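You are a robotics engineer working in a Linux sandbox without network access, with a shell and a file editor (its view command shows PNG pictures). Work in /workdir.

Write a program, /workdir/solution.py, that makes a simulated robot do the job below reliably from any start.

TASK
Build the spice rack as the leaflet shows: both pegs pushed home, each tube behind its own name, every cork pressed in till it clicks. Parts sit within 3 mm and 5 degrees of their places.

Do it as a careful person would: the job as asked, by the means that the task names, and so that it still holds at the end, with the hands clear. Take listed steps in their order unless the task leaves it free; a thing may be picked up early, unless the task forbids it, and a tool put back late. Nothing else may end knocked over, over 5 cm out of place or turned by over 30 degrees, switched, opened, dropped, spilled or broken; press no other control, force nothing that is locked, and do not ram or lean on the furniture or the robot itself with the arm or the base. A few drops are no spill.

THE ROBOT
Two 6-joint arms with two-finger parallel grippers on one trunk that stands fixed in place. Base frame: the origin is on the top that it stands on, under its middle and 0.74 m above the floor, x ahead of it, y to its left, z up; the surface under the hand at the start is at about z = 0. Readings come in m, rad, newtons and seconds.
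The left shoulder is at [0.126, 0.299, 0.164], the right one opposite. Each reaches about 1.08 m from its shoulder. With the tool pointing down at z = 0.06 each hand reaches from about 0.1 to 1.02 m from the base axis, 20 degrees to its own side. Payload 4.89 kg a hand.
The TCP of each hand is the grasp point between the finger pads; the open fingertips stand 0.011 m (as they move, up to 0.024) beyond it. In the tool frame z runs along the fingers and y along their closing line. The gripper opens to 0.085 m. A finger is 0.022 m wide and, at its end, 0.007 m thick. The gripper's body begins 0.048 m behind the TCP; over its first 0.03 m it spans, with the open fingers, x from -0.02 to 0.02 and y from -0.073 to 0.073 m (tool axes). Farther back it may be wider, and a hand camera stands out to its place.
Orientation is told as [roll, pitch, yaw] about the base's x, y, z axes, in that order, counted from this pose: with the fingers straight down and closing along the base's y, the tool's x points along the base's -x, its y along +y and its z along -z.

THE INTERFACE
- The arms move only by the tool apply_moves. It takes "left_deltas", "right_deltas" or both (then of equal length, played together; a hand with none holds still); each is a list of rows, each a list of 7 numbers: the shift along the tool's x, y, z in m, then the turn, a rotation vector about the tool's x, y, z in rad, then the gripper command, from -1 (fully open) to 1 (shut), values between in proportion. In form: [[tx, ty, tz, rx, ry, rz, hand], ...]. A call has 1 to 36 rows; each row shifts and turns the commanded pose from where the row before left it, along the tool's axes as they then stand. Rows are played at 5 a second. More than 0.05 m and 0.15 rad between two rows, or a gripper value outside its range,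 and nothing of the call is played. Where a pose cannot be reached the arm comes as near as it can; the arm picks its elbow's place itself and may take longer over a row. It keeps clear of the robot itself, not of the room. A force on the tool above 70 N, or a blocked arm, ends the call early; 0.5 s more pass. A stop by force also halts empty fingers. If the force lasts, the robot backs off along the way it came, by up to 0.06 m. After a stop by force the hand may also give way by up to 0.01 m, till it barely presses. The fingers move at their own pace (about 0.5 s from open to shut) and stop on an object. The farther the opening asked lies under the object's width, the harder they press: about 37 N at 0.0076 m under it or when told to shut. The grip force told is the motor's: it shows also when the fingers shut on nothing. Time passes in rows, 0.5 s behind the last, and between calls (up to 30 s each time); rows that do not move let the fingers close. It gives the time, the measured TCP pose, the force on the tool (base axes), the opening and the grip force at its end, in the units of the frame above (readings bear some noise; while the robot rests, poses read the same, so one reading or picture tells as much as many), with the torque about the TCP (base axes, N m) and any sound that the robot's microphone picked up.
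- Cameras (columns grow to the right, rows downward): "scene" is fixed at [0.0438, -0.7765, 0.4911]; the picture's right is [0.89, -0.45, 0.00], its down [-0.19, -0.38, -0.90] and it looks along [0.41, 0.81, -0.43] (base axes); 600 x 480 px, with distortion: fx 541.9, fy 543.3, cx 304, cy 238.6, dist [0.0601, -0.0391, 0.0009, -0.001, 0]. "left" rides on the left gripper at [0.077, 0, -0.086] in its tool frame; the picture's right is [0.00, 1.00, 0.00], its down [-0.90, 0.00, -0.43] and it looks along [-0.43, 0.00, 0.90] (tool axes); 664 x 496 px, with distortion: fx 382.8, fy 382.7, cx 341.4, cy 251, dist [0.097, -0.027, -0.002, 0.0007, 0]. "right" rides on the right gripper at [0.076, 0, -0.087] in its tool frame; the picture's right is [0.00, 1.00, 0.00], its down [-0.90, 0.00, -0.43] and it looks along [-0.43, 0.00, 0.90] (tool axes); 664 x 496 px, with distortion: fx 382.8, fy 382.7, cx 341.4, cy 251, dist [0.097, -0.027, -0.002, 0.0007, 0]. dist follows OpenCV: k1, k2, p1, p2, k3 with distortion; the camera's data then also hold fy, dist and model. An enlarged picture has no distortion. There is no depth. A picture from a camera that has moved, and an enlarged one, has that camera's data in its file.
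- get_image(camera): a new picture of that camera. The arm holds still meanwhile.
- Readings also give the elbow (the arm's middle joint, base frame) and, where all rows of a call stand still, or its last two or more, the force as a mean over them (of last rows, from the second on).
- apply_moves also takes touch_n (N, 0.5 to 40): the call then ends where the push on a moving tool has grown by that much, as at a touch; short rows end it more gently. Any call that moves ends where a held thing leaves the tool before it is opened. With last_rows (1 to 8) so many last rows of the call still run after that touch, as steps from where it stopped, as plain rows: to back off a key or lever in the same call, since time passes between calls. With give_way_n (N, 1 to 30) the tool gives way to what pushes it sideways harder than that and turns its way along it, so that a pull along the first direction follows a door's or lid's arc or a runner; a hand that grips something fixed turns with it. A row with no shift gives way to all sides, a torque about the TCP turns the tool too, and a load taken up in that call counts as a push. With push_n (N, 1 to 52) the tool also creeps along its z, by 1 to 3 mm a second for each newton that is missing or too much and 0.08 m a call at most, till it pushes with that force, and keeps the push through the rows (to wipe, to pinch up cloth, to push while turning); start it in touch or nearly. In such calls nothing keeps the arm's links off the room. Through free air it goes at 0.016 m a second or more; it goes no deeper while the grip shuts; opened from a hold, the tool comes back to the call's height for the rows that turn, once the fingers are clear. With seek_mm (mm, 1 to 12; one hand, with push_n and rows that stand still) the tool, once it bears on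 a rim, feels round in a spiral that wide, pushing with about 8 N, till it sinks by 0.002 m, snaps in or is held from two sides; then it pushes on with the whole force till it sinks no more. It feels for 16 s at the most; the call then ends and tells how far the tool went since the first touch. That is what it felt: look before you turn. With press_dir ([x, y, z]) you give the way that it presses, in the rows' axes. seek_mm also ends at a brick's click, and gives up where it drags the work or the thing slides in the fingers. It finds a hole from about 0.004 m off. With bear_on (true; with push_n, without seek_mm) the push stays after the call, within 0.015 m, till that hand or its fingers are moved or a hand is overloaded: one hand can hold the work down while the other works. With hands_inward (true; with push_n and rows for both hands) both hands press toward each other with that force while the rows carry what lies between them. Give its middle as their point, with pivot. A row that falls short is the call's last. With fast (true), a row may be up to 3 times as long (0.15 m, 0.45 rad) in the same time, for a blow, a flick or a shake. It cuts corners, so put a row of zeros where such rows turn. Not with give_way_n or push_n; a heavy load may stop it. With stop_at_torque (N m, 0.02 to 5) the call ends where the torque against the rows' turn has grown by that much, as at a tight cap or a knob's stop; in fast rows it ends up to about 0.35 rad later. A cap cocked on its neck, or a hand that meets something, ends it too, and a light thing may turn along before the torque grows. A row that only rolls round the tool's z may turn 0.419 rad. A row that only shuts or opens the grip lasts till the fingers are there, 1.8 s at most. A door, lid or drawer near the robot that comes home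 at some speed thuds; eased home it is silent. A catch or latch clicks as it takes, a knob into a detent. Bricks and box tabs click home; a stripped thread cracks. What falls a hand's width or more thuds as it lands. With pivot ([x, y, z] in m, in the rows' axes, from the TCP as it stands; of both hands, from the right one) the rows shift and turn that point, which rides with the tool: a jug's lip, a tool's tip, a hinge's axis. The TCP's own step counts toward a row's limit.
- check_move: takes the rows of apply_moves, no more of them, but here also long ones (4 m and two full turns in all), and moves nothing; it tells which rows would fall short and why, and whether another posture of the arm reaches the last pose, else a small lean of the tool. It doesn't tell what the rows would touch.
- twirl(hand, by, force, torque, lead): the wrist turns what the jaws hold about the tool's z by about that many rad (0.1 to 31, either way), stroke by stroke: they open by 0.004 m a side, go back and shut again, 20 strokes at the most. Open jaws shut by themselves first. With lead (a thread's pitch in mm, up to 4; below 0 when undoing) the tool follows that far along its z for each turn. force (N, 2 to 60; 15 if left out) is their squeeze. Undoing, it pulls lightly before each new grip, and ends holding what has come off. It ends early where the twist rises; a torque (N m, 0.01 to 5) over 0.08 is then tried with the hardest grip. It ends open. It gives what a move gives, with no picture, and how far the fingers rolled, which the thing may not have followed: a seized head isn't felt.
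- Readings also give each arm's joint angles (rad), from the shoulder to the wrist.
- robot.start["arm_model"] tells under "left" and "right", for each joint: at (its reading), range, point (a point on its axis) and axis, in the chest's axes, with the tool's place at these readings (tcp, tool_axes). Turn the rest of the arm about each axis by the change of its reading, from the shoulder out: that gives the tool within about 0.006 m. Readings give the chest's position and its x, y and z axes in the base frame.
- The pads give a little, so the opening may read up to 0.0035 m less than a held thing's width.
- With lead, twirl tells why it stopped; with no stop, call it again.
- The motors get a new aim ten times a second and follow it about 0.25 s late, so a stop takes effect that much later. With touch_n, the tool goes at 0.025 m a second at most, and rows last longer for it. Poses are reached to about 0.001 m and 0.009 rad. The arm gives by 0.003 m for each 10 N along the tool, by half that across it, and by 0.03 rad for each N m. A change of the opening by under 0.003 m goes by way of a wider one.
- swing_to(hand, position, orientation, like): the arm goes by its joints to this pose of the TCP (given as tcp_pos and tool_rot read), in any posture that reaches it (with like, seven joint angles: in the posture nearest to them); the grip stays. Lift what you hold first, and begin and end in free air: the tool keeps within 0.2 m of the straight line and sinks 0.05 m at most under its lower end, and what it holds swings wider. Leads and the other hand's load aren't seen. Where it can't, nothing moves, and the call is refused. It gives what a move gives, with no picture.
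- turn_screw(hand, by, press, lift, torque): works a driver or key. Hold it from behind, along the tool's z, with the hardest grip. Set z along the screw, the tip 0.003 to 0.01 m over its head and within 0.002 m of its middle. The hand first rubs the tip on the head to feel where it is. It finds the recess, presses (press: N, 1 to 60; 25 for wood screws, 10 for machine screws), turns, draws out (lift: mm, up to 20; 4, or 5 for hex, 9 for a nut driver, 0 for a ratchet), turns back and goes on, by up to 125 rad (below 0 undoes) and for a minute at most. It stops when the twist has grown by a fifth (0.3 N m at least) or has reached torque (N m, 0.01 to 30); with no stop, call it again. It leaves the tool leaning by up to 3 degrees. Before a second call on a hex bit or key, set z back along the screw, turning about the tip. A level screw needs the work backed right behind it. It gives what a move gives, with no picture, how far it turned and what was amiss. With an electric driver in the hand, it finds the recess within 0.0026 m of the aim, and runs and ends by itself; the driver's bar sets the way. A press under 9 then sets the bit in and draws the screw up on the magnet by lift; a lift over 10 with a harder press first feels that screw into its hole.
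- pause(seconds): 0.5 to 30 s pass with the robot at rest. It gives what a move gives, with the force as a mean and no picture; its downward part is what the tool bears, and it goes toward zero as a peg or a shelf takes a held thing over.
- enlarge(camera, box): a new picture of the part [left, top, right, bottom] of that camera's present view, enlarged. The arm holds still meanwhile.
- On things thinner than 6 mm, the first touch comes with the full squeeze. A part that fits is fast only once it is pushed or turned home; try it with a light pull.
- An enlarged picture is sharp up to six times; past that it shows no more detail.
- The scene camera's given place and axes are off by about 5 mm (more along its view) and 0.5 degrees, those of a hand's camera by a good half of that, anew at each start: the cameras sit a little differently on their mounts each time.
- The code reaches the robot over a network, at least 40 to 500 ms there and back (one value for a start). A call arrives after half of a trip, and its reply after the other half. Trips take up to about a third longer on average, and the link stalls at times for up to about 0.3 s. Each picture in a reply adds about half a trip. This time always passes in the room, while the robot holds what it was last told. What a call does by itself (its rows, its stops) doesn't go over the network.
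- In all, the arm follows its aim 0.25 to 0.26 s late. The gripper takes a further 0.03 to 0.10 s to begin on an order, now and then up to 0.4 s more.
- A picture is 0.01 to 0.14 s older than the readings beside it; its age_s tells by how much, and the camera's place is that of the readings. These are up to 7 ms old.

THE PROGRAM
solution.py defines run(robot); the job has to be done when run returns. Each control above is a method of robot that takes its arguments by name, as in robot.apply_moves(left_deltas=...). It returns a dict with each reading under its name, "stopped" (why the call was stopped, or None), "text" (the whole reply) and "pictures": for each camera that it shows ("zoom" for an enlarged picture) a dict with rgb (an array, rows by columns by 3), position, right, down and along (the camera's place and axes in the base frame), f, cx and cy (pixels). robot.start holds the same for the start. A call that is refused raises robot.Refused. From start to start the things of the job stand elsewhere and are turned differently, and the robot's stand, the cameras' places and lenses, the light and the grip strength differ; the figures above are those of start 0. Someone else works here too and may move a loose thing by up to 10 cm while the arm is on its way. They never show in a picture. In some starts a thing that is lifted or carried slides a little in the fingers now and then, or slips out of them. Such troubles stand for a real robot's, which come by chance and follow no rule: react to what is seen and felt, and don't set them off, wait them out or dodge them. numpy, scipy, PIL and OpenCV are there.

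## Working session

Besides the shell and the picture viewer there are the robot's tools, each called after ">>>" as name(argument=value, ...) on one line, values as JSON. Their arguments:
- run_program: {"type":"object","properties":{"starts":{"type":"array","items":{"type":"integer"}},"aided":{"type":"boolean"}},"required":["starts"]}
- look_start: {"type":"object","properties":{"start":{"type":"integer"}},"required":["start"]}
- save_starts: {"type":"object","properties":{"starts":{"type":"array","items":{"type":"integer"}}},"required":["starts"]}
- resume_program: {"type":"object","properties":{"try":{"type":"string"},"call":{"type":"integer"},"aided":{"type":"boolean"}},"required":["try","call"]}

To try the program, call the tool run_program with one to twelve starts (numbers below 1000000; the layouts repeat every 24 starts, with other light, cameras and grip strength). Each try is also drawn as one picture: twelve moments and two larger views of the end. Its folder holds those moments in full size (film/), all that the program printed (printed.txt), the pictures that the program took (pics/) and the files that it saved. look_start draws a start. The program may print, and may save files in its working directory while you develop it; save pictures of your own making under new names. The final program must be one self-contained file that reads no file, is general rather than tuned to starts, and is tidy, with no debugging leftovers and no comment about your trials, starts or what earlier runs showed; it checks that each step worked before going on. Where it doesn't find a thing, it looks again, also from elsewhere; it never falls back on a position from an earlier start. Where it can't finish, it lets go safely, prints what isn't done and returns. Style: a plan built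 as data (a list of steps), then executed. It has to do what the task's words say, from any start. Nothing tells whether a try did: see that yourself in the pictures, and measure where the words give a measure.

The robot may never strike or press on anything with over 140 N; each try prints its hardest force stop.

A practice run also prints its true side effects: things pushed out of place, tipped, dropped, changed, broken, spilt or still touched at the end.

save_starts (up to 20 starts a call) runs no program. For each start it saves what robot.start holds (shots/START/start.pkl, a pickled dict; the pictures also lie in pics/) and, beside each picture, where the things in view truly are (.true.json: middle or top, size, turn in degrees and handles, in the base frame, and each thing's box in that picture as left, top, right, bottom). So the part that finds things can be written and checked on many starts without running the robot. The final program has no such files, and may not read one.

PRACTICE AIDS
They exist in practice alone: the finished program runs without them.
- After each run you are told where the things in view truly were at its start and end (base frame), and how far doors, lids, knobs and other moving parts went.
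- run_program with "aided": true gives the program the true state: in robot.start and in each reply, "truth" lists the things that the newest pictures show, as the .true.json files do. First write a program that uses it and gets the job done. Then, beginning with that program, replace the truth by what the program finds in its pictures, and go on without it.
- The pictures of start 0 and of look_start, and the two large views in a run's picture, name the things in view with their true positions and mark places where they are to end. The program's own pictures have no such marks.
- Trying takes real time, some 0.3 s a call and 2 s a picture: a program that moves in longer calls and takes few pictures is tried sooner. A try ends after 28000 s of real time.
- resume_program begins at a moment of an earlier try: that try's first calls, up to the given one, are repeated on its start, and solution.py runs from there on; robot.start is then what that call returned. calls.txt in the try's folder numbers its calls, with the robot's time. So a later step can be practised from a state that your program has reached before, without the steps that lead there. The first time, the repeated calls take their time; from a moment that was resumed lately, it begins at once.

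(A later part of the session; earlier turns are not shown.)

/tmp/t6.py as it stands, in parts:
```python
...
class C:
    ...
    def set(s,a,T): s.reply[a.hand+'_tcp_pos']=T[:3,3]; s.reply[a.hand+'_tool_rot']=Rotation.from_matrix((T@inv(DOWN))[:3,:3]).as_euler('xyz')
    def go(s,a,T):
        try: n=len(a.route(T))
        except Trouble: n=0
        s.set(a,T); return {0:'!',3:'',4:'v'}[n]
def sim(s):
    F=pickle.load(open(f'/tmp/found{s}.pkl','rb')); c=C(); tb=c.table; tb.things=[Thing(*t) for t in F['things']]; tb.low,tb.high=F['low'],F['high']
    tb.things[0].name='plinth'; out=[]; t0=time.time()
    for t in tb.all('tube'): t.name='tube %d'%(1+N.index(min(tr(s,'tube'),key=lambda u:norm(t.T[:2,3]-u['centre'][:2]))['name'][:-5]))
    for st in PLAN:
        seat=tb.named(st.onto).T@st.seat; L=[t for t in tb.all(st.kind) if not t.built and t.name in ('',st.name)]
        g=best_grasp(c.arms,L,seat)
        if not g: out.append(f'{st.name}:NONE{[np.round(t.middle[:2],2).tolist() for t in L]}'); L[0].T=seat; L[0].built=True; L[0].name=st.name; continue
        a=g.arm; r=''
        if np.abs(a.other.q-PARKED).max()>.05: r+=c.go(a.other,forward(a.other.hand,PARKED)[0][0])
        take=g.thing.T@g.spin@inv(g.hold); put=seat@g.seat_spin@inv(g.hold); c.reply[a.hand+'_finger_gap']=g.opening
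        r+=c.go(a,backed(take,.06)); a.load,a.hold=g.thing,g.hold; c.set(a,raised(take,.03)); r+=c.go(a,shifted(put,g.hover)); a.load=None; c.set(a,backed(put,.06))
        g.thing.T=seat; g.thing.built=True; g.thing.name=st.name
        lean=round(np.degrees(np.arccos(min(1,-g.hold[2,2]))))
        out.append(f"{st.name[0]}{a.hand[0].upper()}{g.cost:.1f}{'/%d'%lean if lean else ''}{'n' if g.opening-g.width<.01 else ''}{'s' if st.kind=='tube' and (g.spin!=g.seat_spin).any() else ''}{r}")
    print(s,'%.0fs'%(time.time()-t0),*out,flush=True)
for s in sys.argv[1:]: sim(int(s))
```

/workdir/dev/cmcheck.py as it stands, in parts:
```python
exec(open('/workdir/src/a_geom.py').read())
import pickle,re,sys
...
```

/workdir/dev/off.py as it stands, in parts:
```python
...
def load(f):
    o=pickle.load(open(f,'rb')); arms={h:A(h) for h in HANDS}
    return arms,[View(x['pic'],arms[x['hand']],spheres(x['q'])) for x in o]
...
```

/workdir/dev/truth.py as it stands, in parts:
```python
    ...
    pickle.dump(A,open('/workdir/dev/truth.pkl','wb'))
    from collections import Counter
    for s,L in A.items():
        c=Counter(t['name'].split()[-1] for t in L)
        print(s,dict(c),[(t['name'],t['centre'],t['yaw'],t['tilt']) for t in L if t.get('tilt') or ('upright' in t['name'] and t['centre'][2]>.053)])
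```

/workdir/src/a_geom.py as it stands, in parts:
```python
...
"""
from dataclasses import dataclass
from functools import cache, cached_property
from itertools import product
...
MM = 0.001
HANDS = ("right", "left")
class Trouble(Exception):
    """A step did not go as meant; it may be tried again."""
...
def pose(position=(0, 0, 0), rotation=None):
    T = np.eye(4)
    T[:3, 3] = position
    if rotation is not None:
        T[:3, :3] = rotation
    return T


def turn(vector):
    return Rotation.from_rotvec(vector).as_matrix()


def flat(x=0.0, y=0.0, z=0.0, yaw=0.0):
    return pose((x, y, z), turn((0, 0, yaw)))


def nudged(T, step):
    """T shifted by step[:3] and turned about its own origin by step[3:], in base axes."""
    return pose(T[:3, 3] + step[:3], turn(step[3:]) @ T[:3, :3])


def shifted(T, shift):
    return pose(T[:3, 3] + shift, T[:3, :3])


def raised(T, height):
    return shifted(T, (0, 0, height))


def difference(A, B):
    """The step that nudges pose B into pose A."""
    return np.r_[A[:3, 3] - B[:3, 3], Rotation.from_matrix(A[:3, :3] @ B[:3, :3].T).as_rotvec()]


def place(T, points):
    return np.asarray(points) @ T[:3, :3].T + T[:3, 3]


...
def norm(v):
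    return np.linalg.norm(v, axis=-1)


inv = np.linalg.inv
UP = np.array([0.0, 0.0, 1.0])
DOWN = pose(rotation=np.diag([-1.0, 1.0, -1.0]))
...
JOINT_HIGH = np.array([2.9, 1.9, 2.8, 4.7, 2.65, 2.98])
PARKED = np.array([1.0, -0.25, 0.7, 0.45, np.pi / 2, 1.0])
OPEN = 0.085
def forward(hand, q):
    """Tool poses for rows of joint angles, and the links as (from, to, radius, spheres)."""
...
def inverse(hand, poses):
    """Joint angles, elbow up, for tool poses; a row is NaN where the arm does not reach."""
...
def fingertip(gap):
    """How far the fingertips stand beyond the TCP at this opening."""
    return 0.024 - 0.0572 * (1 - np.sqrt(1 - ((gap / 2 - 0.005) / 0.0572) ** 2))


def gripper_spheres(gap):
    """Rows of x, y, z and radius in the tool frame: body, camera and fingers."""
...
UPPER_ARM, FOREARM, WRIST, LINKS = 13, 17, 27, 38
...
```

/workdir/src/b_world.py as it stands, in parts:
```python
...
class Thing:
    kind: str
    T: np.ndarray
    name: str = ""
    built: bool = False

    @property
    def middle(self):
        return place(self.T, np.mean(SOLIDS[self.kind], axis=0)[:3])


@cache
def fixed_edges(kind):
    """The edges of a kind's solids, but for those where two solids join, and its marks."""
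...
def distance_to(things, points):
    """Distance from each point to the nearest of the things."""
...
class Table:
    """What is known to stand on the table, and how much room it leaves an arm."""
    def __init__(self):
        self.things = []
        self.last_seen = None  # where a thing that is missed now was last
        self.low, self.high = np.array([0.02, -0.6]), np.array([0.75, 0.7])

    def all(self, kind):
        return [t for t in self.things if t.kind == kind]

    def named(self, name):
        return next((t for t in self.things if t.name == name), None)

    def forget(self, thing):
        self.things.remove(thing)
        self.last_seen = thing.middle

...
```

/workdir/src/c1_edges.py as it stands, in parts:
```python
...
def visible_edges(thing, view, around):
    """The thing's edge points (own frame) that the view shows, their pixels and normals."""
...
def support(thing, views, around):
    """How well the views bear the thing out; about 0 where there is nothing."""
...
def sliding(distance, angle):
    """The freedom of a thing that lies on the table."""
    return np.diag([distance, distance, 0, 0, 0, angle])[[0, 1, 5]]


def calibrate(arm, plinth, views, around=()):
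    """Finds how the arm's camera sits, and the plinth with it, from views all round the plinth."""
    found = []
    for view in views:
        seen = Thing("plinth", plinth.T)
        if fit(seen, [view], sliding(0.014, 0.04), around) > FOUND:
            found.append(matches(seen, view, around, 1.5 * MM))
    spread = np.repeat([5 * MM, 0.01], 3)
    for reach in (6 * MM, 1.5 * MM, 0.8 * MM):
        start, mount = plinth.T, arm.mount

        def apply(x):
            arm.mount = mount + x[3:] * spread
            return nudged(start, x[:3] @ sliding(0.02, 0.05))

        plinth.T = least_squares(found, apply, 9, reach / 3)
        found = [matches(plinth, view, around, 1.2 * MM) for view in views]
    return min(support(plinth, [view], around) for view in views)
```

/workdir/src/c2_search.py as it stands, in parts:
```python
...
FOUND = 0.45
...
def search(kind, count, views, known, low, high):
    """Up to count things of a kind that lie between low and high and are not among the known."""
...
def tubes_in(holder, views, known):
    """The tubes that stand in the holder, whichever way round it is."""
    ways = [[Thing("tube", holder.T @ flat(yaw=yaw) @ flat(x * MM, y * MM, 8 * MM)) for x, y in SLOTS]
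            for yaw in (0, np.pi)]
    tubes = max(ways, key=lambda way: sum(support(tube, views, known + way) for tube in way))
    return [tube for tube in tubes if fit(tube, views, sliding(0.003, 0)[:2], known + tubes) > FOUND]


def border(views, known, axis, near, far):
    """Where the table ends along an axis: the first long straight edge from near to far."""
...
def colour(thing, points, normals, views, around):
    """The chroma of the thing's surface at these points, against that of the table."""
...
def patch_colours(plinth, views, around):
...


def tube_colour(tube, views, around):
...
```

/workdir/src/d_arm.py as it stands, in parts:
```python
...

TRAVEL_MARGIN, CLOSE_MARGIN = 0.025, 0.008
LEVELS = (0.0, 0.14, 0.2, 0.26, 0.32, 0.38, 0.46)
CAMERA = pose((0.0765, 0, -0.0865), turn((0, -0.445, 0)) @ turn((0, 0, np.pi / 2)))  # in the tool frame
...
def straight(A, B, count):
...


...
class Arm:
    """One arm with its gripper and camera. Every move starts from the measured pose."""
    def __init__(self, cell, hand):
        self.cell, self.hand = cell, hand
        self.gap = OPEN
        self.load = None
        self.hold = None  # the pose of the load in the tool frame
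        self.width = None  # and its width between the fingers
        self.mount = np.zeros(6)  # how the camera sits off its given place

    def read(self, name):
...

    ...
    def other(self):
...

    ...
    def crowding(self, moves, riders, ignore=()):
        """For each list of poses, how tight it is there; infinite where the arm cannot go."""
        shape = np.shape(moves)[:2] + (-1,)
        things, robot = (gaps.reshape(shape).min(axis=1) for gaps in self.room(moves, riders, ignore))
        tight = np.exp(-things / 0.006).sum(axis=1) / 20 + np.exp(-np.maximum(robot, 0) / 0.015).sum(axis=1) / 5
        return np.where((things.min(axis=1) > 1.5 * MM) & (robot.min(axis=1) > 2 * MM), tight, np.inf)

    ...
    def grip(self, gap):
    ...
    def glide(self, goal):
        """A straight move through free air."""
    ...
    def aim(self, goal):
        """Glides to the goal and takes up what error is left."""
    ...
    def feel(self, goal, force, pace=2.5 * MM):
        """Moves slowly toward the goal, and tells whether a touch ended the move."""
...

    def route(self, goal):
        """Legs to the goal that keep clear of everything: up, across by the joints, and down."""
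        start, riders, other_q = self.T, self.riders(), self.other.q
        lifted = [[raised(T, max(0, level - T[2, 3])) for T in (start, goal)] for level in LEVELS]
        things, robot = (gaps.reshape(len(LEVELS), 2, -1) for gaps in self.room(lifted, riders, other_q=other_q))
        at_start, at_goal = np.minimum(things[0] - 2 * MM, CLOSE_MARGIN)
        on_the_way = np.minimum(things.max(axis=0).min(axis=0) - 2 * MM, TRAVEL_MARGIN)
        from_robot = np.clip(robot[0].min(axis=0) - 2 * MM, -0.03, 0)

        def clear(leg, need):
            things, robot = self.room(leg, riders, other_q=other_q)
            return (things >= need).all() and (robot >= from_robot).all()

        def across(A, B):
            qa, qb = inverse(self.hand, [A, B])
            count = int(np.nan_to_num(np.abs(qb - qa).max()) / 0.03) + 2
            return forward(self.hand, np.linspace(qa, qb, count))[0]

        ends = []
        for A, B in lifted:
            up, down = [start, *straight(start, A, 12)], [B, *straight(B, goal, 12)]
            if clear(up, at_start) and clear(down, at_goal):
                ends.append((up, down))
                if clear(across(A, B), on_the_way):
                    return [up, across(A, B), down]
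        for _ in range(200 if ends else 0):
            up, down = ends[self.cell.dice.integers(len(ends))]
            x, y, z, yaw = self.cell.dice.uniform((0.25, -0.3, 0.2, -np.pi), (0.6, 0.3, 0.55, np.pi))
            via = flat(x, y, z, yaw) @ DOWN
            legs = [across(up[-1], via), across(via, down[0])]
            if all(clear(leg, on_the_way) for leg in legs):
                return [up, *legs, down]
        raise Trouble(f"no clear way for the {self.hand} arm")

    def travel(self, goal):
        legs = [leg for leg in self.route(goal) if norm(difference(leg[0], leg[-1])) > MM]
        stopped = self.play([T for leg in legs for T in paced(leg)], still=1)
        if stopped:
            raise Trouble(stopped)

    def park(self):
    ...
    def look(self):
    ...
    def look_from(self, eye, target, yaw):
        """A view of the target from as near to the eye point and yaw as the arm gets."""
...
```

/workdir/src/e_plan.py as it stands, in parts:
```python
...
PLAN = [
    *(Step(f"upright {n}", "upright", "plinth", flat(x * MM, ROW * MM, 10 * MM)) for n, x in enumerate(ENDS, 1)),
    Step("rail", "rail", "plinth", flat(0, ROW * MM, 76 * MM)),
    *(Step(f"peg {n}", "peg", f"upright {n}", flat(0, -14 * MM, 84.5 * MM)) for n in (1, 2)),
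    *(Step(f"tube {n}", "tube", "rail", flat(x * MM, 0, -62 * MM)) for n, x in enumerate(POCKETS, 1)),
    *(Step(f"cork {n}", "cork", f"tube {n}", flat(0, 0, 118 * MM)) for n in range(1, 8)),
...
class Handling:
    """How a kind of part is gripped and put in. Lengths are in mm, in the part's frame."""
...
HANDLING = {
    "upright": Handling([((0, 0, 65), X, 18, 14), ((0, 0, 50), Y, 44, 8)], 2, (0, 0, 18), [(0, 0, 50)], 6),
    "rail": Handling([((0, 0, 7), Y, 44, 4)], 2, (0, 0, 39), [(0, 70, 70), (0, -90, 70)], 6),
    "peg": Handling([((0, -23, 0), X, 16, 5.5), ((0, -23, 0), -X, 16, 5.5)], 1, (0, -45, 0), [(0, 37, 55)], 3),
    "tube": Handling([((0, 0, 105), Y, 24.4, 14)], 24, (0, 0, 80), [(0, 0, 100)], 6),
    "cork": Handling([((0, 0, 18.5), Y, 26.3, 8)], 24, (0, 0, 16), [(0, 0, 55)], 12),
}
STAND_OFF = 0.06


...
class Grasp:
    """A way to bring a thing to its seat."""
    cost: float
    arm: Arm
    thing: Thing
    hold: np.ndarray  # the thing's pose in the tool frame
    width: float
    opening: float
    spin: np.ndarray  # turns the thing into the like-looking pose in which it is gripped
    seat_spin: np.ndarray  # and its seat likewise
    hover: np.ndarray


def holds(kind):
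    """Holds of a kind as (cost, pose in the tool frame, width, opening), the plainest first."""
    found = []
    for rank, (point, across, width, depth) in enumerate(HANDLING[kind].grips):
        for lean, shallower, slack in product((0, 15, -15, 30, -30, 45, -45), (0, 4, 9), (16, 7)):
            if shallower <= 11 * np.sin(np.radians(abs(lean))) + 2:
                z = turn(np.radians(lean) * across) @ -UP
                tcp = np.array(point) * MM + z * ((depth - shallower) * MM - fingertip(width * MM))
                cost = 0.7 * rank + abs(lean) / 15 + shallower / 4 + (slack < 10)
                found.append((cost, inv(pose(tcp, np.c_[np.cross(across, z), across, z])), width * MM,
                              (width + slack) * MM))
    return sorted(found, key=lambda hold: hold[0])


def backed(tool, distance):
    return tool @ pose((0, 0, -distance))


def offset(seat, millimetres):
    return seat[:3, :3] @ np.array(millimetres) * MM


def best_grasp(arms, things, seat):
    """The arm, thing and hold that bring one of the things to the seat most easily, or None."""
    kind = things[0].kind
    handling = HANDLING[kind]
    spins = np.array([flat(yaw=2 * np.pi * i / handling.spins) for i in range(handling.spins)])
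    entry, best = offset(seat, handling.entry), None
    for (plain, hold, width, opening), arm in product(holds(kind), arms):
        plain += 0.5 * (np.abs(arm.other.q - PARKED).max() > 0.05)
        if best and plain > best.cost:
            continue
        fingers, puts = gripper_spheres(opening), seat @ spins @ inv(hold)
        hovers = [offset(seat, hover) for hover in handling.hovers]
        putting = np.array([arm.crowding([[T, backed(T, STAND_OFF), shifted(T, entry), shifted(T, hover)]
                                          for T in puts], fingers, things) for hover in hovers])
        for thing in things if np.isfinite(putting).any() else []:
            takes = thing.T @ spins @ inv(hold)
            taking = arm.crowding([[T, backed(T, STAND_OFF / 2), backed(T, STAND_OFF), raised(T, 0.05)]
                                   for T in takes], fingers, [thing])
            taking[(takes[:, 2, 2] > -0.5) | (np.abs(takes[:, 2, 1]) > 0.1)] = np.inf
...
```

```bash
cd /workdir; python3 - <<'E'
s=open('/workdir/src/d_arm.py').read()
a=s.index('    def route('); b=s.index('    def travel(')
s=s[:a]+'''    def route(self, goal):
        """Legs to the goal that keep clear of everything: up, across by the joints, and down."""
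        riders, other_q, dice = self.riders(), self.other.q, self.cell.dice
        near, robot = self.room([self.T, goal], riders, other_q=other_q)
        from_robot = np.clip(robot.min(axis=0) - 2 * MM, -0.03, 0)

        def clear(leg, need):
            things, robot = self.room(leg, riders, other_q=other_q)
            return (things >= need).all() and (robot >= from_robot).all()

        def lifts(T, room):
            heights = [0] + [level - T[2, 3] for level in LEVELS if level > T[2, 3] + 0.01]
            legs = [[T, *straight(T, raised(T, height), 12)] for height in heights]
            return [leg for leg in legs if clear(leg, np.minimum(room - 2 * MM, MARGINS[-1]))]

        def across(A, B):
            qa, qb = inverse(self.hand, [A, B])
            count = int(np.nan_to_num(np.abs(qb - qa).max()) / 0.03) + 2
            return forward(self.hand, np.linspace(qa, qb, count))[0]

        ups, downs = lifts(self.T, near[0]), lifts(goal, near[1])
        for margin in MARGINS:
            need = np.full(near.shape[1], margin)
            need[:WRIST] = np.minimum(margin, near.min(axis=0)[:WRIST] - 2 * MM)
            pairs = list(product(*([leg for leg in legs if clear(leg[-1], need)] for legs in (ups, downs))))
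            for up, down in sorted(pairs, key=lambda pair: pair[0][-1][2, 3] ** 2 + pair[1][-1][2, 3] ** 2):
                if clear(across(up[-1], down[-1]), need):
                    return [up, across(up[-1], down[-1]), down[::-1]]
            for _ in range(80 if pairs else 0):
                up, down = pairs[dice.integers(len(pairs))]
                via = flat(*dice.uniform((0.25, -0.3, 0.2, -np.pi), (0.6, 0.3, 0.55, np.pi))) @ DOWN
                legs = [across(up[-1], via), across(via, down[-1])]
                if all(clear(leg, need) for leg in legs):
                    return [up, *legs, down[::-1]]
        raise Trouble(f"no clear way for the {self.hand} arm")

'''+s[b:]
s=s.replace("TRAVEL_MARGIN, CLOSE_MARGIN = 0.025, 0.008\nLEVELS = (0.0, 0.14,","MARGINS = (0.025, 0.012, 0.005)\nLEVELS = (0.14,")
s=s.replace('''        return np.where((things.min(axis=1) > 1.5''','''        elbow = inverse(self.hand, moves)[:, 2].reshape(shape[:2]).min(axis=1)
        tight += 3 * np.maximum(0, 1 - elbow)  # an outstretched arm is inexact
        return np.where((things.min(axis=1) > 1.5''')
open('/workdir/src/d_arm.py','w').write(s)
g=open('/workdir/src/a_geom.py').read().replace("PARKED = np.array([1.0, -0.25, 0.7, 0.45, np.pi / 2, 1.0])","PARKED = np.array([1.4, -0.15, 0.6, 0.45, np.pi / 2, 1.4])")
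open('/workdir/src/a_geom.py','w').write(g)
s=open('/workdir/src/e_plan.py').read()
a=s.index('def holds')
s=s[:a]+'''@cache
def holds(kind):
    """Holds of a kind as (cost, pose in the tool frame, width, opening), the plainest first."""
    found = []
    for rank, (point, across, width, depth) in enumerate(HANDLING[kind].grips):
        for lean, shallower, slack in product(np.radians(LEANS), (0, 4, 9), (16, 7)):
            if shallower <= 11 * np.sin(abs(lean)) + 2:
                z = turn(lean * across) @ -UP
                tcp = np.array(point) * MM + z * ((depth - shallower) * MM - fingertip(width * MM))
                cost = 0.7 * rank + min(4 * abs(lean), 3) + shallower / 4 + (slack < 10)
                found.append((cost, inv(pose(tcp, np.c_[np.cross(across, z), across, z])), width * MM,
                              (width + slack) * MM))
    return sorted(found, key=lambda hold: hold[0])


def backed(tool, distance):
    return tool @ pose((0, 0, -distance))


def seat_of(step, table):
    T, handling = table.named(step.onto).T @ step.seat, HANDLING[step.kind]
    return Seat(T, T[:3, :3] @ handling.entry * MM, np.array(handling.hovers) @ T[:3, :3].T * MM)


def resting_place(T):
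    return Seat(T, 0.025 * UP, [0.06 * UP])


def best_grasp(arms, things, seat):
    """The arm, thing and hold that bring one of the things to the seat most easily, or None."""
    kind = things[0].kind
    spins = np.array([flat(yaw=yaw) for yaw in np.linspace(0, 2 * np.pi, HANDLING[kind].spins, endpoint=False)])
    best = None

    def from_above(tools):
        return (tools[:, 2, 2] < -0.6) & (np.abs(tools[:, 2, 1]) < 0.1)

    for (plain, hold, width, opening), arm in product(holds(kind), arms):
        plain += 0.5 * (np.abs(arm.other.q - PARKED).max() > 0.05)
        fingers, puts = gripper_spheres(opening), seat.T @ spins @ inv(hold)
        if best and plain > best.cost or not from_above(puts).any():
            continue
        putting = np.array([arm.crowding([[T, backed(T, STAND_OFF), shifted(T, seat.entry), shifted(T, hover)]
                                          for T in puts], fingers, things) for hover in seat.hovers])
        putting[:, ~from_above(puts)] = np.inf
        for thing in things if np.isfinite(putting).any() else []:
            takes = thing.T @ spins @ inv(hold)
            if not from_above(takes).any():
                continue
            taking = arm.crowding([[T, backed(T, STAND_OFF / 2), backed(T, STAND_OFF), raised(T, 0.05)]
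                                   for T in takes], fingers, [thing])
            taking[~from_above(takes)] = np.inf
            roll, seat_roll = (np.nan_to_num(inverse(arm.hand, tools)[:, 5]) for tools in (takes, puts))
            costs = plain + thing.failures[arm.hand] + taking[:, None] + putting.min(axis=0)
            costs += 0.05 * (np.abs(roll[:, None] - seat_roll) + np.abs(roll[:, None]) + np.abs(seat_roll))
            if kind == "tube":  # its label is to face the way that the plinth's names do
                costs += 1 - np.eye(len(spins))
            i, j = np.unravel_index(np.argmin(costs), costs.shape)
            if costs[i, j] < (best.cost if best else np.inf):
                best = Grasp(costs[i, j], arm, thing, hold, width, opening, spins[i], spins[j],
                             int(np.argmin(putting[:, j])))
    return best


def free_places(table, thing):
    """Poses at which the thing could be set down, in a mixed order, the roomy ones first."""
    others = [t for t in table.things if t is not thing]
    spots = np.mgrid[0.24:0.5:0.02, -0.36:0.4:0.02, 0:1].reshape(3, -1).T
    room = np.minimum(distance_to(others, spots), 0.12)
    for _ in range(4):
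        spot = spots[np.argmax(room)]
        room = np.minimum(room, norm(spots - spot))
        for (rest, _, _), yaw in product(RESTS[thing.kind], np.radians([0, 90, 180, 270, 45, 135, 225, 315])):
            T = flat(yaw=yaw) @ rest
            T = shifted(T, (spot - Thing(thing.kind, T).middle) * [1, 1, 0])
            if distance_to(others, place(T, fixed_edges(thing.kind)[:, :3])).min() > 0.012:
                yield T


def halfway(arms, table, things, seat):
    """A grasp and a resting place from which a thing that cannot go to its seat directly can."""
    for thing in things:
        for T in free_places(table, thing):
            grasp = best_grasp(arms, [thing], resting_place(T))
            if grasp:
                now, thing.T = thing.T, T
                onward, thing.T = best_grasp(arms, [thing], seat), now
                if onward:
                    return grasp, resting_place(T)
    raise Trouble(f"no way to grip the {things[0].kind} and bring it to its seat")
'''
s=s.replace('''STAND_OFF = 0.06
''','''LEANS = (0, 8, -8, 15, -15, 30, -30, 45, -45, 90, -90)
STAND_OFF = 0.06


@dataclass(eq=False)
class Seat:
    """Where a thing is to go; entry and hovers are shifts from there, as in Handling."""
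    T: np.ndarray
    entry: np.ndarray
    hovers: list
''').replace("    hover: np.ndarray\n","    hover: int\n")
s=s.replace("(0, -45, 0), [(0, 37, 55)]","(0, -43, 0), [(0, 37, 55), (0, 10, 75)]")
open('/workdir/src/e_plan.py','w').write(s)
s=open('/workdir/src/b_world.py').read()
s=s.replace("    built: bool = False\n","    built: bool = False\n    failures: Counter = field(default_factory=Counter)  # by hand\n")
open('/workdir/src/b_world.py','w').write(s)
g=open('/workdir/src/a_geom.py').read().replace("from dataclasses import dataclass\n","from collections import Counter\nfrom dataclasses import dataclass, field\n")
open('/workdir/src/a_geom.py','w').write(g)
t=open('/tmp/t6.py').read()
a=t.index('    for st in PLAN:'); b=t.index("    print(s,'%.0fs'")
t=t[:a]+'''    def do(st,g,seat):
        a=g.arm; r=''
        if np.abs(a.other.q-PARKED).max()>.05: r+=c.go(a.other,forward(a.other.hand,PARKED)[0][0])
        take=g.thing.T@g.spin@inv(g.hold); put=seat.T@g.seat_spin@inv(g.hold); c.reply[a.hand+'_finger_gap']=g.opening
        r+=c.go(a,backed(take,.06)).replace('!','?'); a.load,a.hold=g.thing,g.hold; c.set(a,raised(take,.03)); r+=c.go(a,shifted(put,seat.hovers[g.hover])); a.load=None; c.set(a,backed(put,.06))
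        g.thing.T=seat.T
        lean=round(np.degrees(np.arccos(min(1,-g.hold[2,2]))))
        out.append(f"{st.name[0]}{a.hand[0].upper()}{g.cost:.1f}{'/%d'%lean if lean else ''}{'n' if g.opening-g.width<.01 else ''}{'s' if st.kind=='tube' and (g.spin!=g.seat_spin).any() else ''}{r}")
    for st in PLAN:
        seat=seat_of(st,tb); L=[t for t in tb.all(st.kind) if not t.built and t.name in ('',st.name)]
        g=best_grasp(c.arms,L,seat)
        if not g:
            try: g,rp=halfway(c.arms,tb,L,seat); out.append('(stage'); do(st,g,rp); out.append(f'{rp.T[:3,3]})'); g=best_grasp(c.arms,L,seat)
            except Trouble: out.append(f'{st.name}:NONE'); L[0].T=seat.T; L[0].built=True; L[0].name=st.name; continue
        do(st,g,seat); g.thing.built=True; g.thing.name=st.name
'''+t[b:]
open('/tmp/t6.py','w').write(t)
E
export OMP_NUM_THREADS=1 OPENBLAS_NUM_THREADS=1; (python3 /tmp/t6.py 0 1 3 4 5 7 8 9 12 13 > /tmp/o1 2>&1 &  python3 /tmp/t6.py 15 17 18 20 21 22 26 34 35 > /tmp/o2 2>&1; wait); cat /tmp/o1 /tmp/o2
```

```text
0 5s uR0.1 uR0.2 rR0.4 pR0.6 pR0.6 tL0.7 tL0.2 tL0.2 tL0.2 tL0.2 tL0.2 tL0.2 cL0.2 cL0.3 cL0.2 cL0.2 cL0.4 cL1.5/8 cL1.7
1 5s uR0.1 uR0.3 rR0.2 pR0.6 pR0.6 tL0.7 tL0.2 tL0.2 tL0.2 tL0.2 tL0.2 tL0.1 cL0.2 cL0.3 cL0.2 cL0.2 cL0.2 cL0.3 cL3.4/30
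3 5s uL0.1 uL0.2 rL0.3 pR1.1 pR0.8 tL0.8 tL0.3 tL0.2 tL0.3 tL0.2 tL0.3 tL0.2 cL0.2 cL0.3 cL0.2 cL0.2 cL0.2 cL0.2 cL0.7
4 6s uR0.1 uL0.9 rL0.3 pL0.7 pL0.7 tL0.2 tL0.2 tL0.2 tL0.2 tL0.2 tL0.2 tL0.1 cL0.2 cL0.2 cL0.2 cL0.3 cL0.2 cL0.9/8 cL2.7/8
5 5s uL0.1 uR0.6 rR0.3 pR0.7 pR0.8 tL0.8 tL0.2 tL0.3 tL0.2 tL0.3 tL0.2 tL0.2 cL0.2 cL0.3 cL0.3 cL0.3 cL0.3 cR0.7 cR0.5
7 5s uL0.1 uL0.2 rL0.3 pR1.2 pR0.9 tL0.8 tL0.3 tL0.2 tL0.3 tL0.2 tL0.3 tL0.2 cL0.2 cL0.3 cL0.3 cL0.3 cL0.4 cL0.6 cL1.0
8 5s uL0.1 uL0.2 rL0.3 pR1.1 pR0.7 tL0.7 tL0.2 tL0.2 tL0.2 tL0.2 tL0.2 tL0.2 cL0.2 cL0.3 cL0.2 cL0.2 cL0.3 cL0.3 cL0.6
9 5s uL0.2v uL1.3/8 rL0.3 pL0.8 pL0.9 tL0.3 tL0.2 tL0.4 tL0.3 tL0.3 tL0.3 tL0.2 cL0.2 cL0.2 cL0.2 cL0.2 cL0.3 cL0.2 cL0.4
12 5s uL0.0 uL0.1 rL0.3 pL0.7 pL0.7 tL0.2 tL0.2 tL0.2 tL0.2 tL0.2 tL0.2 tL0.1 cL0.2 cL0.3 cL0.3 cR0.7 cR0.3 cR0.4 cR1.6/15
13 9s uR0.1 uR1.6/15 rR0.4 pR0.5 pR1.3/8 tL0.7v tL0.2 tL0.1 tL0.2 tL0.7/8 tL0.8/8v tL1.3/15v cL0.2 cL0.2 cL0.2 cL0.2 cR0.8 cR0.4 cR1.4/8
15 5s uL0.0 uL0.2 rL0.3 pR1.1 pR1.5/8 tL0.7 tL0.2 tL0.2 tL0.2 tL0.2 tL0.2 tL0.2 cL0.2 cL0.3 cL0.3 cL0.3 cL0.3 cL0.3 cL1.3/8
17 5s uR0.1 uL1.0vv rL0.3 pR1.1 pR0.6 tR0.3 tL0.7 tL0.2 tL0.2 tL0.2 tL0.2 tL0.1 cL0.2 cL0.2 cL0.3 cL0.3 cL0.3 cL0.6 cR1.8/15
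18 7s uL0.1 uR0.7 rR0.3 pR0.8 pL1.3 tL0.3 tL0.3 tL0.3 tL0.3 tL0.8/8 tR0.8v tR0.6 cR0.2 cR0.2 cR0.2 cR0.3 cR1.3/8 cL1.4/8 cL3.4/30
20 6s uL0.2 uR1.3/8 rR0.2 pR0.5 pR0.6 tR0.4 tL0.8 tL0.3 tL0.3 tL0.9/8 tR0.8v tR0.4 cR0.2 cR0.2 cR0.2 cR0.2 cR0.3 cR1.4/8 cR3.4/30
21 11s uR0.1 (stage uL4.1/90vv [ 0.18 -0.36  0.02]) uR3.7/45 rR0.3 pR0.6 pR1.3/8 tL0.7 tL0.2 tL0.2 tL0.2 tL0.2 tL0.2 tL0.2 cL0.2 cL0.3 cL0.2 cL0.3 cL0.4 cL1.1 cL1.9/15
22 5s uR0.1 uR0.2 rR0.3 pR0.8 pR0.9 tL0.7 tL0.2 tL0.2 tL0.2 tL0.2 tL0.2 tL0.2 cL0.2 cL0.3 cL0.2 cL0.2 cL0.2 cL0.2 cL0.4
26 6s uR0.1 uR0.3 rR0.3 pR0.6 pR0.7 tR0.1 tR0.6 tR0.6 tL0.7 tL0.2 tL0.2 tL0.2 cL0.2 cL0.2 cL0.2 cR0.7 cR0.2 cR0.3 cL2.0/8v
34 6s uL0.1 uL0.2 rL0.3 pL0.7 pL0.7 tL0.2 tL0.2 tL0.3 tL0.2 tL0.2 tL0.2 tL0.2 cL0.2 cL0.2 cL0.2 cL0.2 cR0.7 cR0.3 cL2.3/8
35 6s uL0.0 uR1.9/8! rR0.3 pR0.6 pR0.9 tR0.1 tL0.7 tL0.2 tL0.2 tL0.2 tL0.2 tL0.2 cL0.2 cL0.2 cL0.3 cL0.3 cR0.7 cR1.0/8 cL1.4v
```

```bash
cd /workdir; ls runs/016_start21/pics | head -5; python3 - <<'E'
s=open('/workdir/src/d_arm.py').read()
s=s.replace('''            need = np.full(near.shape[1], margin)
            need[:WRIST] = np.minimum(margin, near.min(axis=0)[:WRIST] - 2 * MM)
''','''            need = np.minimum(margin, near.min(axis=0) - 2 * MM)
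            if margin > MARGINS[-1]:
                need[WRIST:] = margin
''')
open('/workdir/src/d_arm.py','w').write(s)
s=open('/workdir/src/e_plan.py').read()
s=s.replace('''    spin: np.ndarray  # turns the thing into the like-looking pose in which it is gripped
    seat_spin: np.ndarray  # and its seat likewise
''','''    spin: np.ndarray  # how the thing is turned in its seat, where it looks the same
''')
s=s.replace('''                best = Grasp(costs[i, j], arm, thing, hold, width, opening, spins[i], spins[j],
                             int(np.argmin(putting[:, j])))''','''                best = Grasp(costs[i, j], arm, thing, hold @ inv(spins[i]), width, opening,
                             spins[j] @ inv(spins[i]), int(np.argmin(putting[:, j])))''')
s=s.replace("room = np.minimum(distance_to(others, spots), 0.12)","room = np.minimum(distance_to(others, spots), 0.08) - 0.1 * norm(spots - (0.35, -0.05, 0))")
s=s.replace("room = np.minimum(room, norm(spots - spot))","room[norm(spots - spot) < 0.1] = -1")
s=s.replace("                now, thing.T = thing.T, T\n","                now, thing.T = thing.T, T @ grasp.spin\n")
open('/workdir/src/e_plan.py','w').write(s)
s=open('/workdir/src/b_world.py').read()
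s=s.replace("np.array([0.02, -0.6]), np.array([0.75, 0.7])","np.array([0.02, -0.6]), np.array([0.74, 0.59])")
s=s.replace('''    def forget(self''','''    def move_rack(self, part, T):
        """Moves all that is built as one body, so that this part of it comes to pose T."""
        change = T @ inv(part.T)
        for thing in self.things:
            if thing.built:
                thing.T = change @ thing.T

    def forget(self''')
open('/workdir/src/b_world.py','w').write(s)
t=open('/tmp/t6.py').read()
t=t.replace("g.thing.T@g.spin@inv(g.hold)","g.thing.T@inv(g.hold)").replace("g.seat_spin@inv","g.spin@inv").replace("(g.spin!=g.seat_spin).any()","g.spin[0,0]<.99")
open('/tmp/t6.py','w').write(t)
E
cat > src/f_cell.py <<'E'


# ---------------------------------------------------------------- carrying the plan out

STOCK = {"leaflet": 1, "rail": 1, "block": 1, "holder": 1, "tube": 7, "upright": 2, "peg": 2, "cork": 7}
SURVEY = {  # where each camera stands, half a metre up, and the point of the table that it looks at
    "left": [((0.47, 0.36), (0.52, 0.42)), ((0.28, 0.28), (0.3, 0.36)),
             ((0.48, 0.08), (0.54, 0.06)), ((0.22, 0.05), (0.2, 0.0))],
    "right": [((0.24, -0.16), (0.22, -0.32)), ((0.49, -0.22), (0.54, -0.38)),
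              ((0.47, -0.08), (0.48, -0.14)), ((0.3, -0.02), (0.3, 0.02))],
}
ATTEMPTS = 6


def well_seen(thing, views, around):
    return sum(len(visible_edges(thing, view, around)[0]) for view in views) > 0.4 * len(fixed_edges(thing.kind))


def leaning(distance, angle):
    """The freedom of a part that stands in a socket."""
    return np.diag([0, 0, 0, angle, angle, 0])[3:5].tolist() + np.diag([distance] * 2 + [0] * 4)[:2].tolist()


def lying_freedom(thing, distance):
    """How a thing on the table may be off: shifted, and turned by about as much at its ends."""
    radius = norm(fixed_edges(thing.kind)[:, :3] @ thing.T[:2, :3].T).max()
    round_side_up = thing.kind in ("tube", "cork") and abs(thing.T[2, 2]) > 0.9
    return sliding(distance, 0 if round_side_up else min(0.4, distance / radius))


class Cell:
    """The robot at its table."""

    def __init__(self, robot):
        self.robot, self.reply = robot, robot.start
        self.table, self.dice = Table(), np.random.default_rng(0)
        self.arms = [Arm(self, hand) for hand in HANDS]
        self.colours = None  # of the plinth's patches, in the order of its pockets

    def move(self, **arguments):
        self.reply = self.robot.apply_moves(**arguments)
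        return self.reply

    # ---- finding things

    def survey(self, again=0):
        """Views of the whole table; each further survey takes them from other sides."""
        views = []
        for arm in self.arms[::-1]:
            for eye, target in SURVEY[arm.hand]:
                shift = self.dice.uniform(-0.06, 0.06, 3) * (again > 0)
                with suppress(Trouble):
                    views.append(arm.look_from(np.r_[eye, 0.5] + shift, np.r_[target, 0], 0.9 * np.sin(2 * again)))
        return views

    def circle_over(self, arm, point, height, yaws):
        views = []
        for yaw in yaws:
            out = np.array([np.cos(yaw), np.sin(yaw), 0])
            centre = np.array([*point[:2], 0])
            with suppress(Trouble):
                views.append(arm.look_from(centre - 0.06 * out + height * UP, centre + 0.03 * out, yaw))
        return views

    def set_up(self):
        """Finds the plinth, calibrates both cameras on it, and then finds all else."""
        table = self.table
        for arm in self.arms:
            arm.glide(raised(arm.T, 0.42 - arm.T[2, 3]))
        for again in range(3):
            views = self.survey(again)
            own = {arm: [view for view in views if view.arm is arm] for arm in self.arms}
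            found = [(support(plinth, own[arm], []), plinth) for arm in self.arms
                     for plinth in search("plinth", 1, own[arm], [], table.low, table.high)]
            if not found:
                continue
            plinth = max(found, key=lambda pair: pair[0])[1]
            for arm, side in zip(self.arms, (0.6, -0.6)):
                own[arm] += self.circle_over(arm, plinth.middle, 0.33, side + np.array([-1.9, -0.6, 0.6, 1.9]))
            if all(calibrate(arm, plinth, [v for v in own[arm] if well_seen(plinth, [v], [])]) for arm in self.arms):
                break
        else:
            raise Trouble("the plinth was not found")
        views = sum(own.values(), [])
        plinth.name, plinth.built = "plinth", True
        table.things = [plinth] + search("leaflet", 1, views, [plinth], table.low, table.high)
        table.high = np.array([border(views, table.things, 0, 0.66, 0.9) or table.high[0],
                               border(views, table.things, 1, 0.52, 0.9) or table.high[1]])
        table.low[1] = border(views, table.things, 1, -0.44, -0.8) or table.low[1]
        self.colours = patch_colours(plinth, views, table.things)
        self.take_stock(views)

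    def take_stock(self, views):
        """Drops from the model what the views show to be gone, and seeks all that is missing."""
        table = self.table
        for thing in [t for t in table.things if not t.built and well_seen(t, views, table.things)]:
            if fit(thing, views, lying_freedom(thing, 0.004), table.things) < FOUND:
                table.forget(thing)
        if well_seen(table.anchor, views, table.things) and not self.follow_rack(views):
            for plinth in search("plinth", 1, views, [t for t in table.things if not t.built], table.low, table.high):
                table.move_rack(table.named("plinth"), plinth.T)
        for kind, count in STOCK.items():
            missing = count - len(table.all(kind))
            if missing and kind == "tube":
                self.find_tubes(views)
            elif missing:
                table.things += search(kind, missing, views, table.things, table.low, table.high)
        table.last_seen = None

    def find_tubes(self, views):
        """Adds the missing tubes, each named after the patch on the plinth that has its colour."""
        table = self.table
        wanted = [n for n in range(7) if table.named(f"tube {n + 1}") is None]
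        tubes = [tube for holder in table.all("holder") for tube in tubes_in(holder, views, table.things)]
        if not tubes:
            return
        colours = [tube_colour(tube, views, table.things + tubes) for tube in tubes]
        unlike = cdist(colours, self.colours[wanted], "sqeuclidean")
        for i, j in zip(*linear_sum_assignment(unlike)):
            if unlike[i, j] < 0.5:
                tubes[i].name = f"tube {wanted[j] + 1}"
                table.things.append(tubes[i])

    def look_again(self):
        """Looks round the place where a thing went missing."""
        point = self.table.last_seen
        arm = self.arms[int(point[1] > 0)]
        self.take_stock(self.circle_over(arm, point, 0.45, (-1.2, 0, 1.2)))

    def parts_for(self, step):
        for again in range(1, 4):
            if self.table.last_seen is not None:
                self.look_again()
            parts = [t for t in self.table.all(step.kind) if not t.built and t.name in ("", step.name)]
            if parts:
                return parts
            self.take_stock(self.survey(again))
        raise LookupError(f"{step.name} was not found")

    def follow_rack(self, views):
        """Measures where the rack stands now; tells whether it was found."""
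        anchor = self.table.anchor
        before = anchor.T
        found = fit(anchor, views, sliding(0.006, 0.025), self.table.things) > FOUND
        now, anchor.T = anchor.T, before
        if found:
            self.table.move_rack(anchor, now)
        return found

    # ---- taking and putting

    def pick(self, grasp):
        arm, thing, table = grasp.arm, grasp.thing, self.table
        arm.other.park()
        arm.gap = grasp.opening
        for _ in range(3):
            before = thing.T
            arm.travel(backed(thing.T @ inv(grasp.hold), STAND_OFF))
            if fit(thing, [arm.look()], lying_freedom(thing, 0.008), table.things) < FOUND:
                table.forget(thing)
                raise Trouble(f"the {thing.kind} is not where it was")
            if norm(difference(thing.T, before) * [1, 1, 1, 0.05, 0.05, 0.05]) < 5 * MM:
                break
        tool = thing.T @ inv(grasp.hold)
        if np.isinf(arm.crowding([[tool, backed(tool, STAND_OFF / 2)]], arm.riders(), [thing])):
            raise Trouble(f"no room to grip the {thing.kind} that way")
        arm.aim(backed(tool, 0.045))
        if arm.feel(tool, 5, pace=4 * MM):
            table.forget(thing)
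            raise Trouble(f"the fingers met something on their way to the {thing.kind}")
        arm.aim(tool)
        arm.grip(0)
        if abs(arm.read("finger_gap") - grasp.width) > 3.5 * MM:
            arm.grip(grasp.opening)
            table.forget(thing)
            raise Trouble(f"the fingers did not shut on the {thing.kind}")
        off = difference(inv(arm.T) @ thing.T, grasp.hold)
        arm.load, arm.width = thing, grasp.width
        arm.hold = nudged(grasp.hold, off * [1, 0, 1, 0, 0, 0])  # the fingers centre what they grip
        arm.origin = thing.T
        if arm.feel(raised(arm.T, 0.03), 20, pace=5 * MM):
            raise Trouble(f"the {thing.kind} does not come free")

    def measure_hold(self, arm, view):
        """Measures how the load sits in the fingers, where it may have slid or swung."""
        thing, tool = arm.load, arm.T
        thing.T = tool @ arm.hold
        x, y, z = tool[:3, :3].T
        lever = thing.T[:3, 3] - place(tool, (0, 0, 0.015))
        freedom = np.array([0.15 * np.r_[np.cross(y, lever), y], np.r_[0.008 * z, 0, 0, 0],
                            np.r_[0.004 * x, 0, 0, 0], np.r_[0.0005 * y, 0, 0, 0]])
        if fit(thing, [view], freedom, self.table.things) < FOUND:
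            raise Trouble(f"the {thing.kind} is not seen as it should be in the fingers")
        arm.hold = inv(tool) @ thing.T

    def measure_seat(self, step, view):
        table = self.table
        if not self.follow_rack([view]):
            table.last_seen = table.anchor.middle
            raise Trouble("the rack is not where it was")
        base = table.named(step.onto)
        if base is not table.anchor and base.kind != "plinth":
            if fit(base, [view], np.array(leaning(0.001, 0.03)), table.things) < FOUND:
                raise Trouble(f"{base.name} is not seen in its place")

    def lead_in(self, arm, T, entry, force):
        """Brings the load from above into pose T by way of the entry; returns how far it fell short."""
        goal = T @ inv(arm.hold)
        start, way = shifted(goal, entry), -entry / norm(entry)
        if np.isinf(arm.crowding([[start, goal]], gripper_spheres(arm.width + 7 * MM))):
            raise Trouble(f"no room to put the {arm.load.kind} in that way")
        arm.glide(raised(start, max(0, arm.T[2, 3] - start[2, 3])))
        arm.aim(start)
        arm.feel(shifted(goal, 1.5 * MM * way), force)
        return (goal[:3, 3] - arm.T[:3, 3]) @ way

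    def let_go(self, arm, opening):
        thing, arm.load = arm.load, None
        thing.T = arm.T @ arm.hold
        arm.grip(opening)
        arm.glide(backed(arm.T, STAND_OFF))

    def set_down(self, arm, T, opening):
        """Puts the load down on the table, or back into the holder, at pose T."""
        thing, place = arm.load, resting_place(T)
        arm.travel(shifted(T @ inv(arm.hold), place.hovers[0]))
        with suppress(Trouble):
            self.measure_hold(arm, arm.look())
        self.lead_in(arm, T, place.entry, 4)
        self.let_go(arm, opening)
        thing.T = T

    def put_in(self, grasp, step):
        arm, thing, table = grasp.arm, grasp.thing, self.table
        for _ in range(3):
            seat = seat_of(step, table)
            arm.travel(shifted(seat.T @ grasp.spin @ inv(arm.hold), seat.hovers[grasp.hover]))
            view = arm.look()
            self.measure_hold(arm, view)
            self.measure_seat(step, view)
            seat = seat_of(step, table)
            short = self.lead_in(arm, seat.T @ grasp.spin, seat.entry, HANDLING[step.kind].force)
            if short < 1.5 * MM:
                self.let_go(arm, grasp.opening)
                thing.T, thing.name, thing.built = seat.T, step.name, True
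                return
            print(f"{step.name}: stopped {short / MM:.0f} mm short of its seat")
            arm.glide(shifted(seat.T @ grasp.spin @ inv(arm.hold), 1.1 * seat.entry))
        raise Trouble("it does not go in")

    def confirm(self, step, views):
        """Tells whether the views show the step's part in its seat."""
        thing, seat = self.table.named(step.name), seat_of(step, self.table)
        self.follow_rack(views)
        seen = Thing(thing.kind, thing.T)
        others = [t for t in self.table.things if t is not thing]
        freedom = np.array([np.r_[0.004 * seat.entry / norm(seat.entry), 0, 0, 0], *leaning(0.001, 0.02)])
        score = fit(seen, views, freedom, others)
        return score > FOUND and norm(seen.middle - Thing(thing.kind, seat_of(step, self.table).T).middle) < 3 * MM

    def build(self, step):
        """Carries one step out, trying anew after each trouble."""
        for _ in range(ATTEMPTS):
            grasp = None
            try:
                parts, seat = self.parts_for(step), seat_of(step, self.table)
                grasp = best_grasp(self.arms, parts, seat)
                if grasp is None:
                    grasp, place = halfway(self.arms, self.table, parts, seat)
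                    self.pick(grasp)
                    self.set_down(grasp.arm, place.T @ grasp.spin, grasp.opening)
                    continue
                self.pick(grasp)
                self.put_in(grasp, step)
                if not self.confirm(step, [grasp.arm.look()]):
                    print(f"{step.name}: not confirmed")
                return
            except Trouble as trouble:
                print(f"{step.name}: {trouble}")
                if grasp:
                    grasp.thing.failures[grasp.arm.hand] += 0.7
                    if grasp.arm.load:
                        self.set_down(grasp.arm, grasp.arm.origin, grasp.opening)
                    grasp.arm.glide(raised(grasp.arm.T, max(0, 0.2 - grasp.arm.T[2, 3])))
        raise Trouble(f"{step.name} could not be built in")


def run(robot):
    cell, left = Cell(robot), list(PLAN)
    try:
        cell.set_up()
        while left:
            cell.build(left[0])
            left.pop(0)
    except (Trouble, LookupError, robot.Refused) as trouble:
        print("Stopped:", trouble)
    for arm in cell.arms:
        with suppress(Trouble):
            arm.park()
    print("Not done: " + ", ".join(step.name for step in left) if left else "The rack is built.")
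E
python3 - <<'E'
import re
g=open('/workdir/src/a_geom.py').read().replace("from dataclasses import","from contextlib import suppress\nfrom dataclasses import"); open('/workdir/src/a_geom.py','w').write(g)
s=open('/workdir/src/b_world.py').read()
s=s.replace('''    def move_rack(''','''    @property
    def anchor(self):
        """The part of the rack by which its place is best measured."""
        return self.named("rail") or self.named("plinth")

    def move_rack(''')
open('/workdir/src/b_world.py','w').write(s)
s=open('/workdir/src/d_arm.py').read()
s=s.replace("        self.width = None  # and its width between the fingers\n","        self.width = None  # its width between the fingers\n        self.origin = None  # and the pose at which it was taken\n")
open('/workdir/src/d_arm.py','w').write(s)
s=open('/workdir/src/c1_edges.py').read()
s=s.replace("    return min(support(plinth, [view], around) for view in views)","    return sum(support(plinth, [view], around) > 0.65 for view in views) >= 3")
open('/workdir/src/c1_edges.py','w').write(s)
s=open('/workdir/src/c2_search.py').read()
s=s.replace("    return [tube for tube in tubes if fit(","    tubes = [tube for tube in tubes if distance_to([t for t in known if t.kind == \"tube\"], tube.middle) > 0]\n    return [tube for tube in tubes if fit(")
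open('/workdir/src/c2_search.py','w').write(s)
E
cat > dev/wrap.py <<'E'


# ================= dev logging (not part of the final program)
import pickle as _pk, time as _tm, traceback as _tb, sys as _sys
np.set_printoptions(precision=1, suppress=True, linewidth=200)
_L = open('log.txt', 'w'); _REC = []; _N = [0]; _CELL = [None]
def _log(*a): print(*a, file=_L, flush=True)
_print = print
def print(*a, **k):
    _print(*a, **k)
    if 'file' not in k: _log('!!', *a)
_look0 = Arm.look
def _look(self):
    v = _look0(self); v.n = _N[0]; _N[0] += 1
    _REC.append(('view', v.n, self.hand, {a.hand: (a.q, float(a.read('finger_gap'))) for a in self.cell.arms}, self.T, {k: x for k, x in v.lens.items() if k != 'rgb'})); return v
Arm.look = _look
_fit0 = fit
def fit(thing, views, freedom, around=()):
    T0 = thing.T; who = _sys._getframe(1).f_code.co_name; s = _fit0(thing, views, freedom, around)
    if who not in ('search', 'calibrate', '<listcomp>', 'tubes_in'):
        d = difference(thing.T, T0); d[:3] = thing.middle - Thing(thing.kind, T0).middle
        R = views[0].arm.T[:3, :3]; d = np.r_[d[:3] @ R, d[3:] @ R]
        _log(f'   fit {who} {thing.kind} v{[v.n for v in views]} s={s:.2f} d(tool)={d * 1e3}')
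        _REC.append(('fit', who, thing.kind, T0, thing.T, [v.n for v in views], {v.arm.hand: v.arm.mount for v in views}, np.array(freedom), [(t.kind, t.T) for t in around if t is not thing], s))
    return s
_move0 = Cell.move
_CALLS = [0]
def _move(self, **k):
    r = _move0(self, **k); h = next(iter(k))[:-7]; _CALLS[0] += 1
    ex = [l for l in r['text'].split('\n') if not l.startswith(('time_s', 'left_', 'right_', 'chest', 'left joints', 'right joints', 'truth')) and l.strip()]
    if ex or r['stopped'] or 'touch_n' in k or norm(np.array(r[h + '_ft_force'])) > 3:
        _log(f"   call {_CALLS[0] + _N[0]} t={r['time_s']:.0f} {h} {_sys._getframe(3).f_code.co_name} F={np.array(r[h + '_ft_force'])} gap={r[h + '_finger_gap']}", *[e[:150] for e in ex])
    return r
Cell.move = _move
def _wrap(cls, name, say):
    f = getattr(cls, name)
    def g(self, *a, **k):
        r = None
        try:
            r = f(self, *a, **k); return r
        finally:
            _log(say(self, r, *a))
    setattr(cls, name, g)
_wrap(Cell, 'lead_in', lambda s, r, arm, *a: f'   short {r if r is None else round(r * 1e3, 1)}')
_wrap(Cell, 'take_stock', lambda s, r, v: f'stock {dict(Counter(t.kind for t in s.table.things))} {s.table.low * 1e3} {s.table.high * 1e3}')
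_pick0 = Cell.pick
def _pick(self, g):
    _log(f"pick {g.thing.kind} {g.thing.name} at {g.thing.middle * 1e3} {g.arm.hand} cost {g.cost:.1f} lean {np.degrees(np.arccos(np.clip(-g.hold[2, 2], -1, 1))):.0f} call {_CALLS[0] + _N[0]}"); _pick0(self, g)
Cell.pick = _pick
_build0 = Cell.build
def _build(self, st):
    _CELL[0] = self
    _REC.append(('state', st.name, _CALLS[0] + _N[0], [(t.kind, t.T, t.name, t.built) for t in self.table.things], {a.hand: a.mount for a in self.arms}, self.table.low, self.table.high, self.colours))
    _log(f"== {st.name} call {_CALLS[0] + _N[0]} t={self.reply['time_s']:.0f}"); _build0(self, st)
Cell.build = _build
_run0 = run
def run(robot):
    t0 = _tm.time()
    try: _run0(robot)
    except Exception: print(_tb.format_exc()[-900:])
    _print(f'real {_tm.time() - t0:.0f}s cpu {_tm.process_time():.0f}s calls {_CALLS[0]} pics {_N[0]}')
    _pk.dump(_REC, open('rec.pkl', 'wb'))
E
cat > dev/build.sh <<'E'
#!/bin/bash
cd /workdir; cat src/*.py > /tmp/core.py; python3 -m pyflakes /tmp/core.py 2>/dev/null
if [ "$1" = final ]; then cp /tmp/core.py solution.py; else cat /tmp/core.py dev/wrap.py > solution.py; fi
python3 -c "import ast;ast.parse(open('/workdir/solution.py').read())"; wc -l /tmp/core.py
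E
chmod +x dev/build.sh; dev/build.sh; python3 /tmp/t6.py 21 35
```

```text
000_left.json
000_left.png
000_right.json
000_right.png
000_scene.json
1388 /tmp/core.py
21 10s uR0.1 (stage uL3.9/90v [ 0.24 -0.1   0.02]) uL4.1/45 rL0.3 pR1.1 pR1.3/8 tL0.7 tL0.2 tL0.2 tL0.2 tL0.2 tL0.2 tL0.2 cL0.2 cL0.3 cL0.2 cL0.3 cL0.4 cL1.1 cL1.9/15
35 5s uL0.0 uR1.9/8 rR0.3 pR0.6 pR0.9 tR0.1 tL0.7 tL0.2 tL0.2 tL0.2 tL0.2 tL0.2 cL0.2 cL0.2 cL0.3 cL0.3 cR0.7 cR1.0/8 cL1.4v
```

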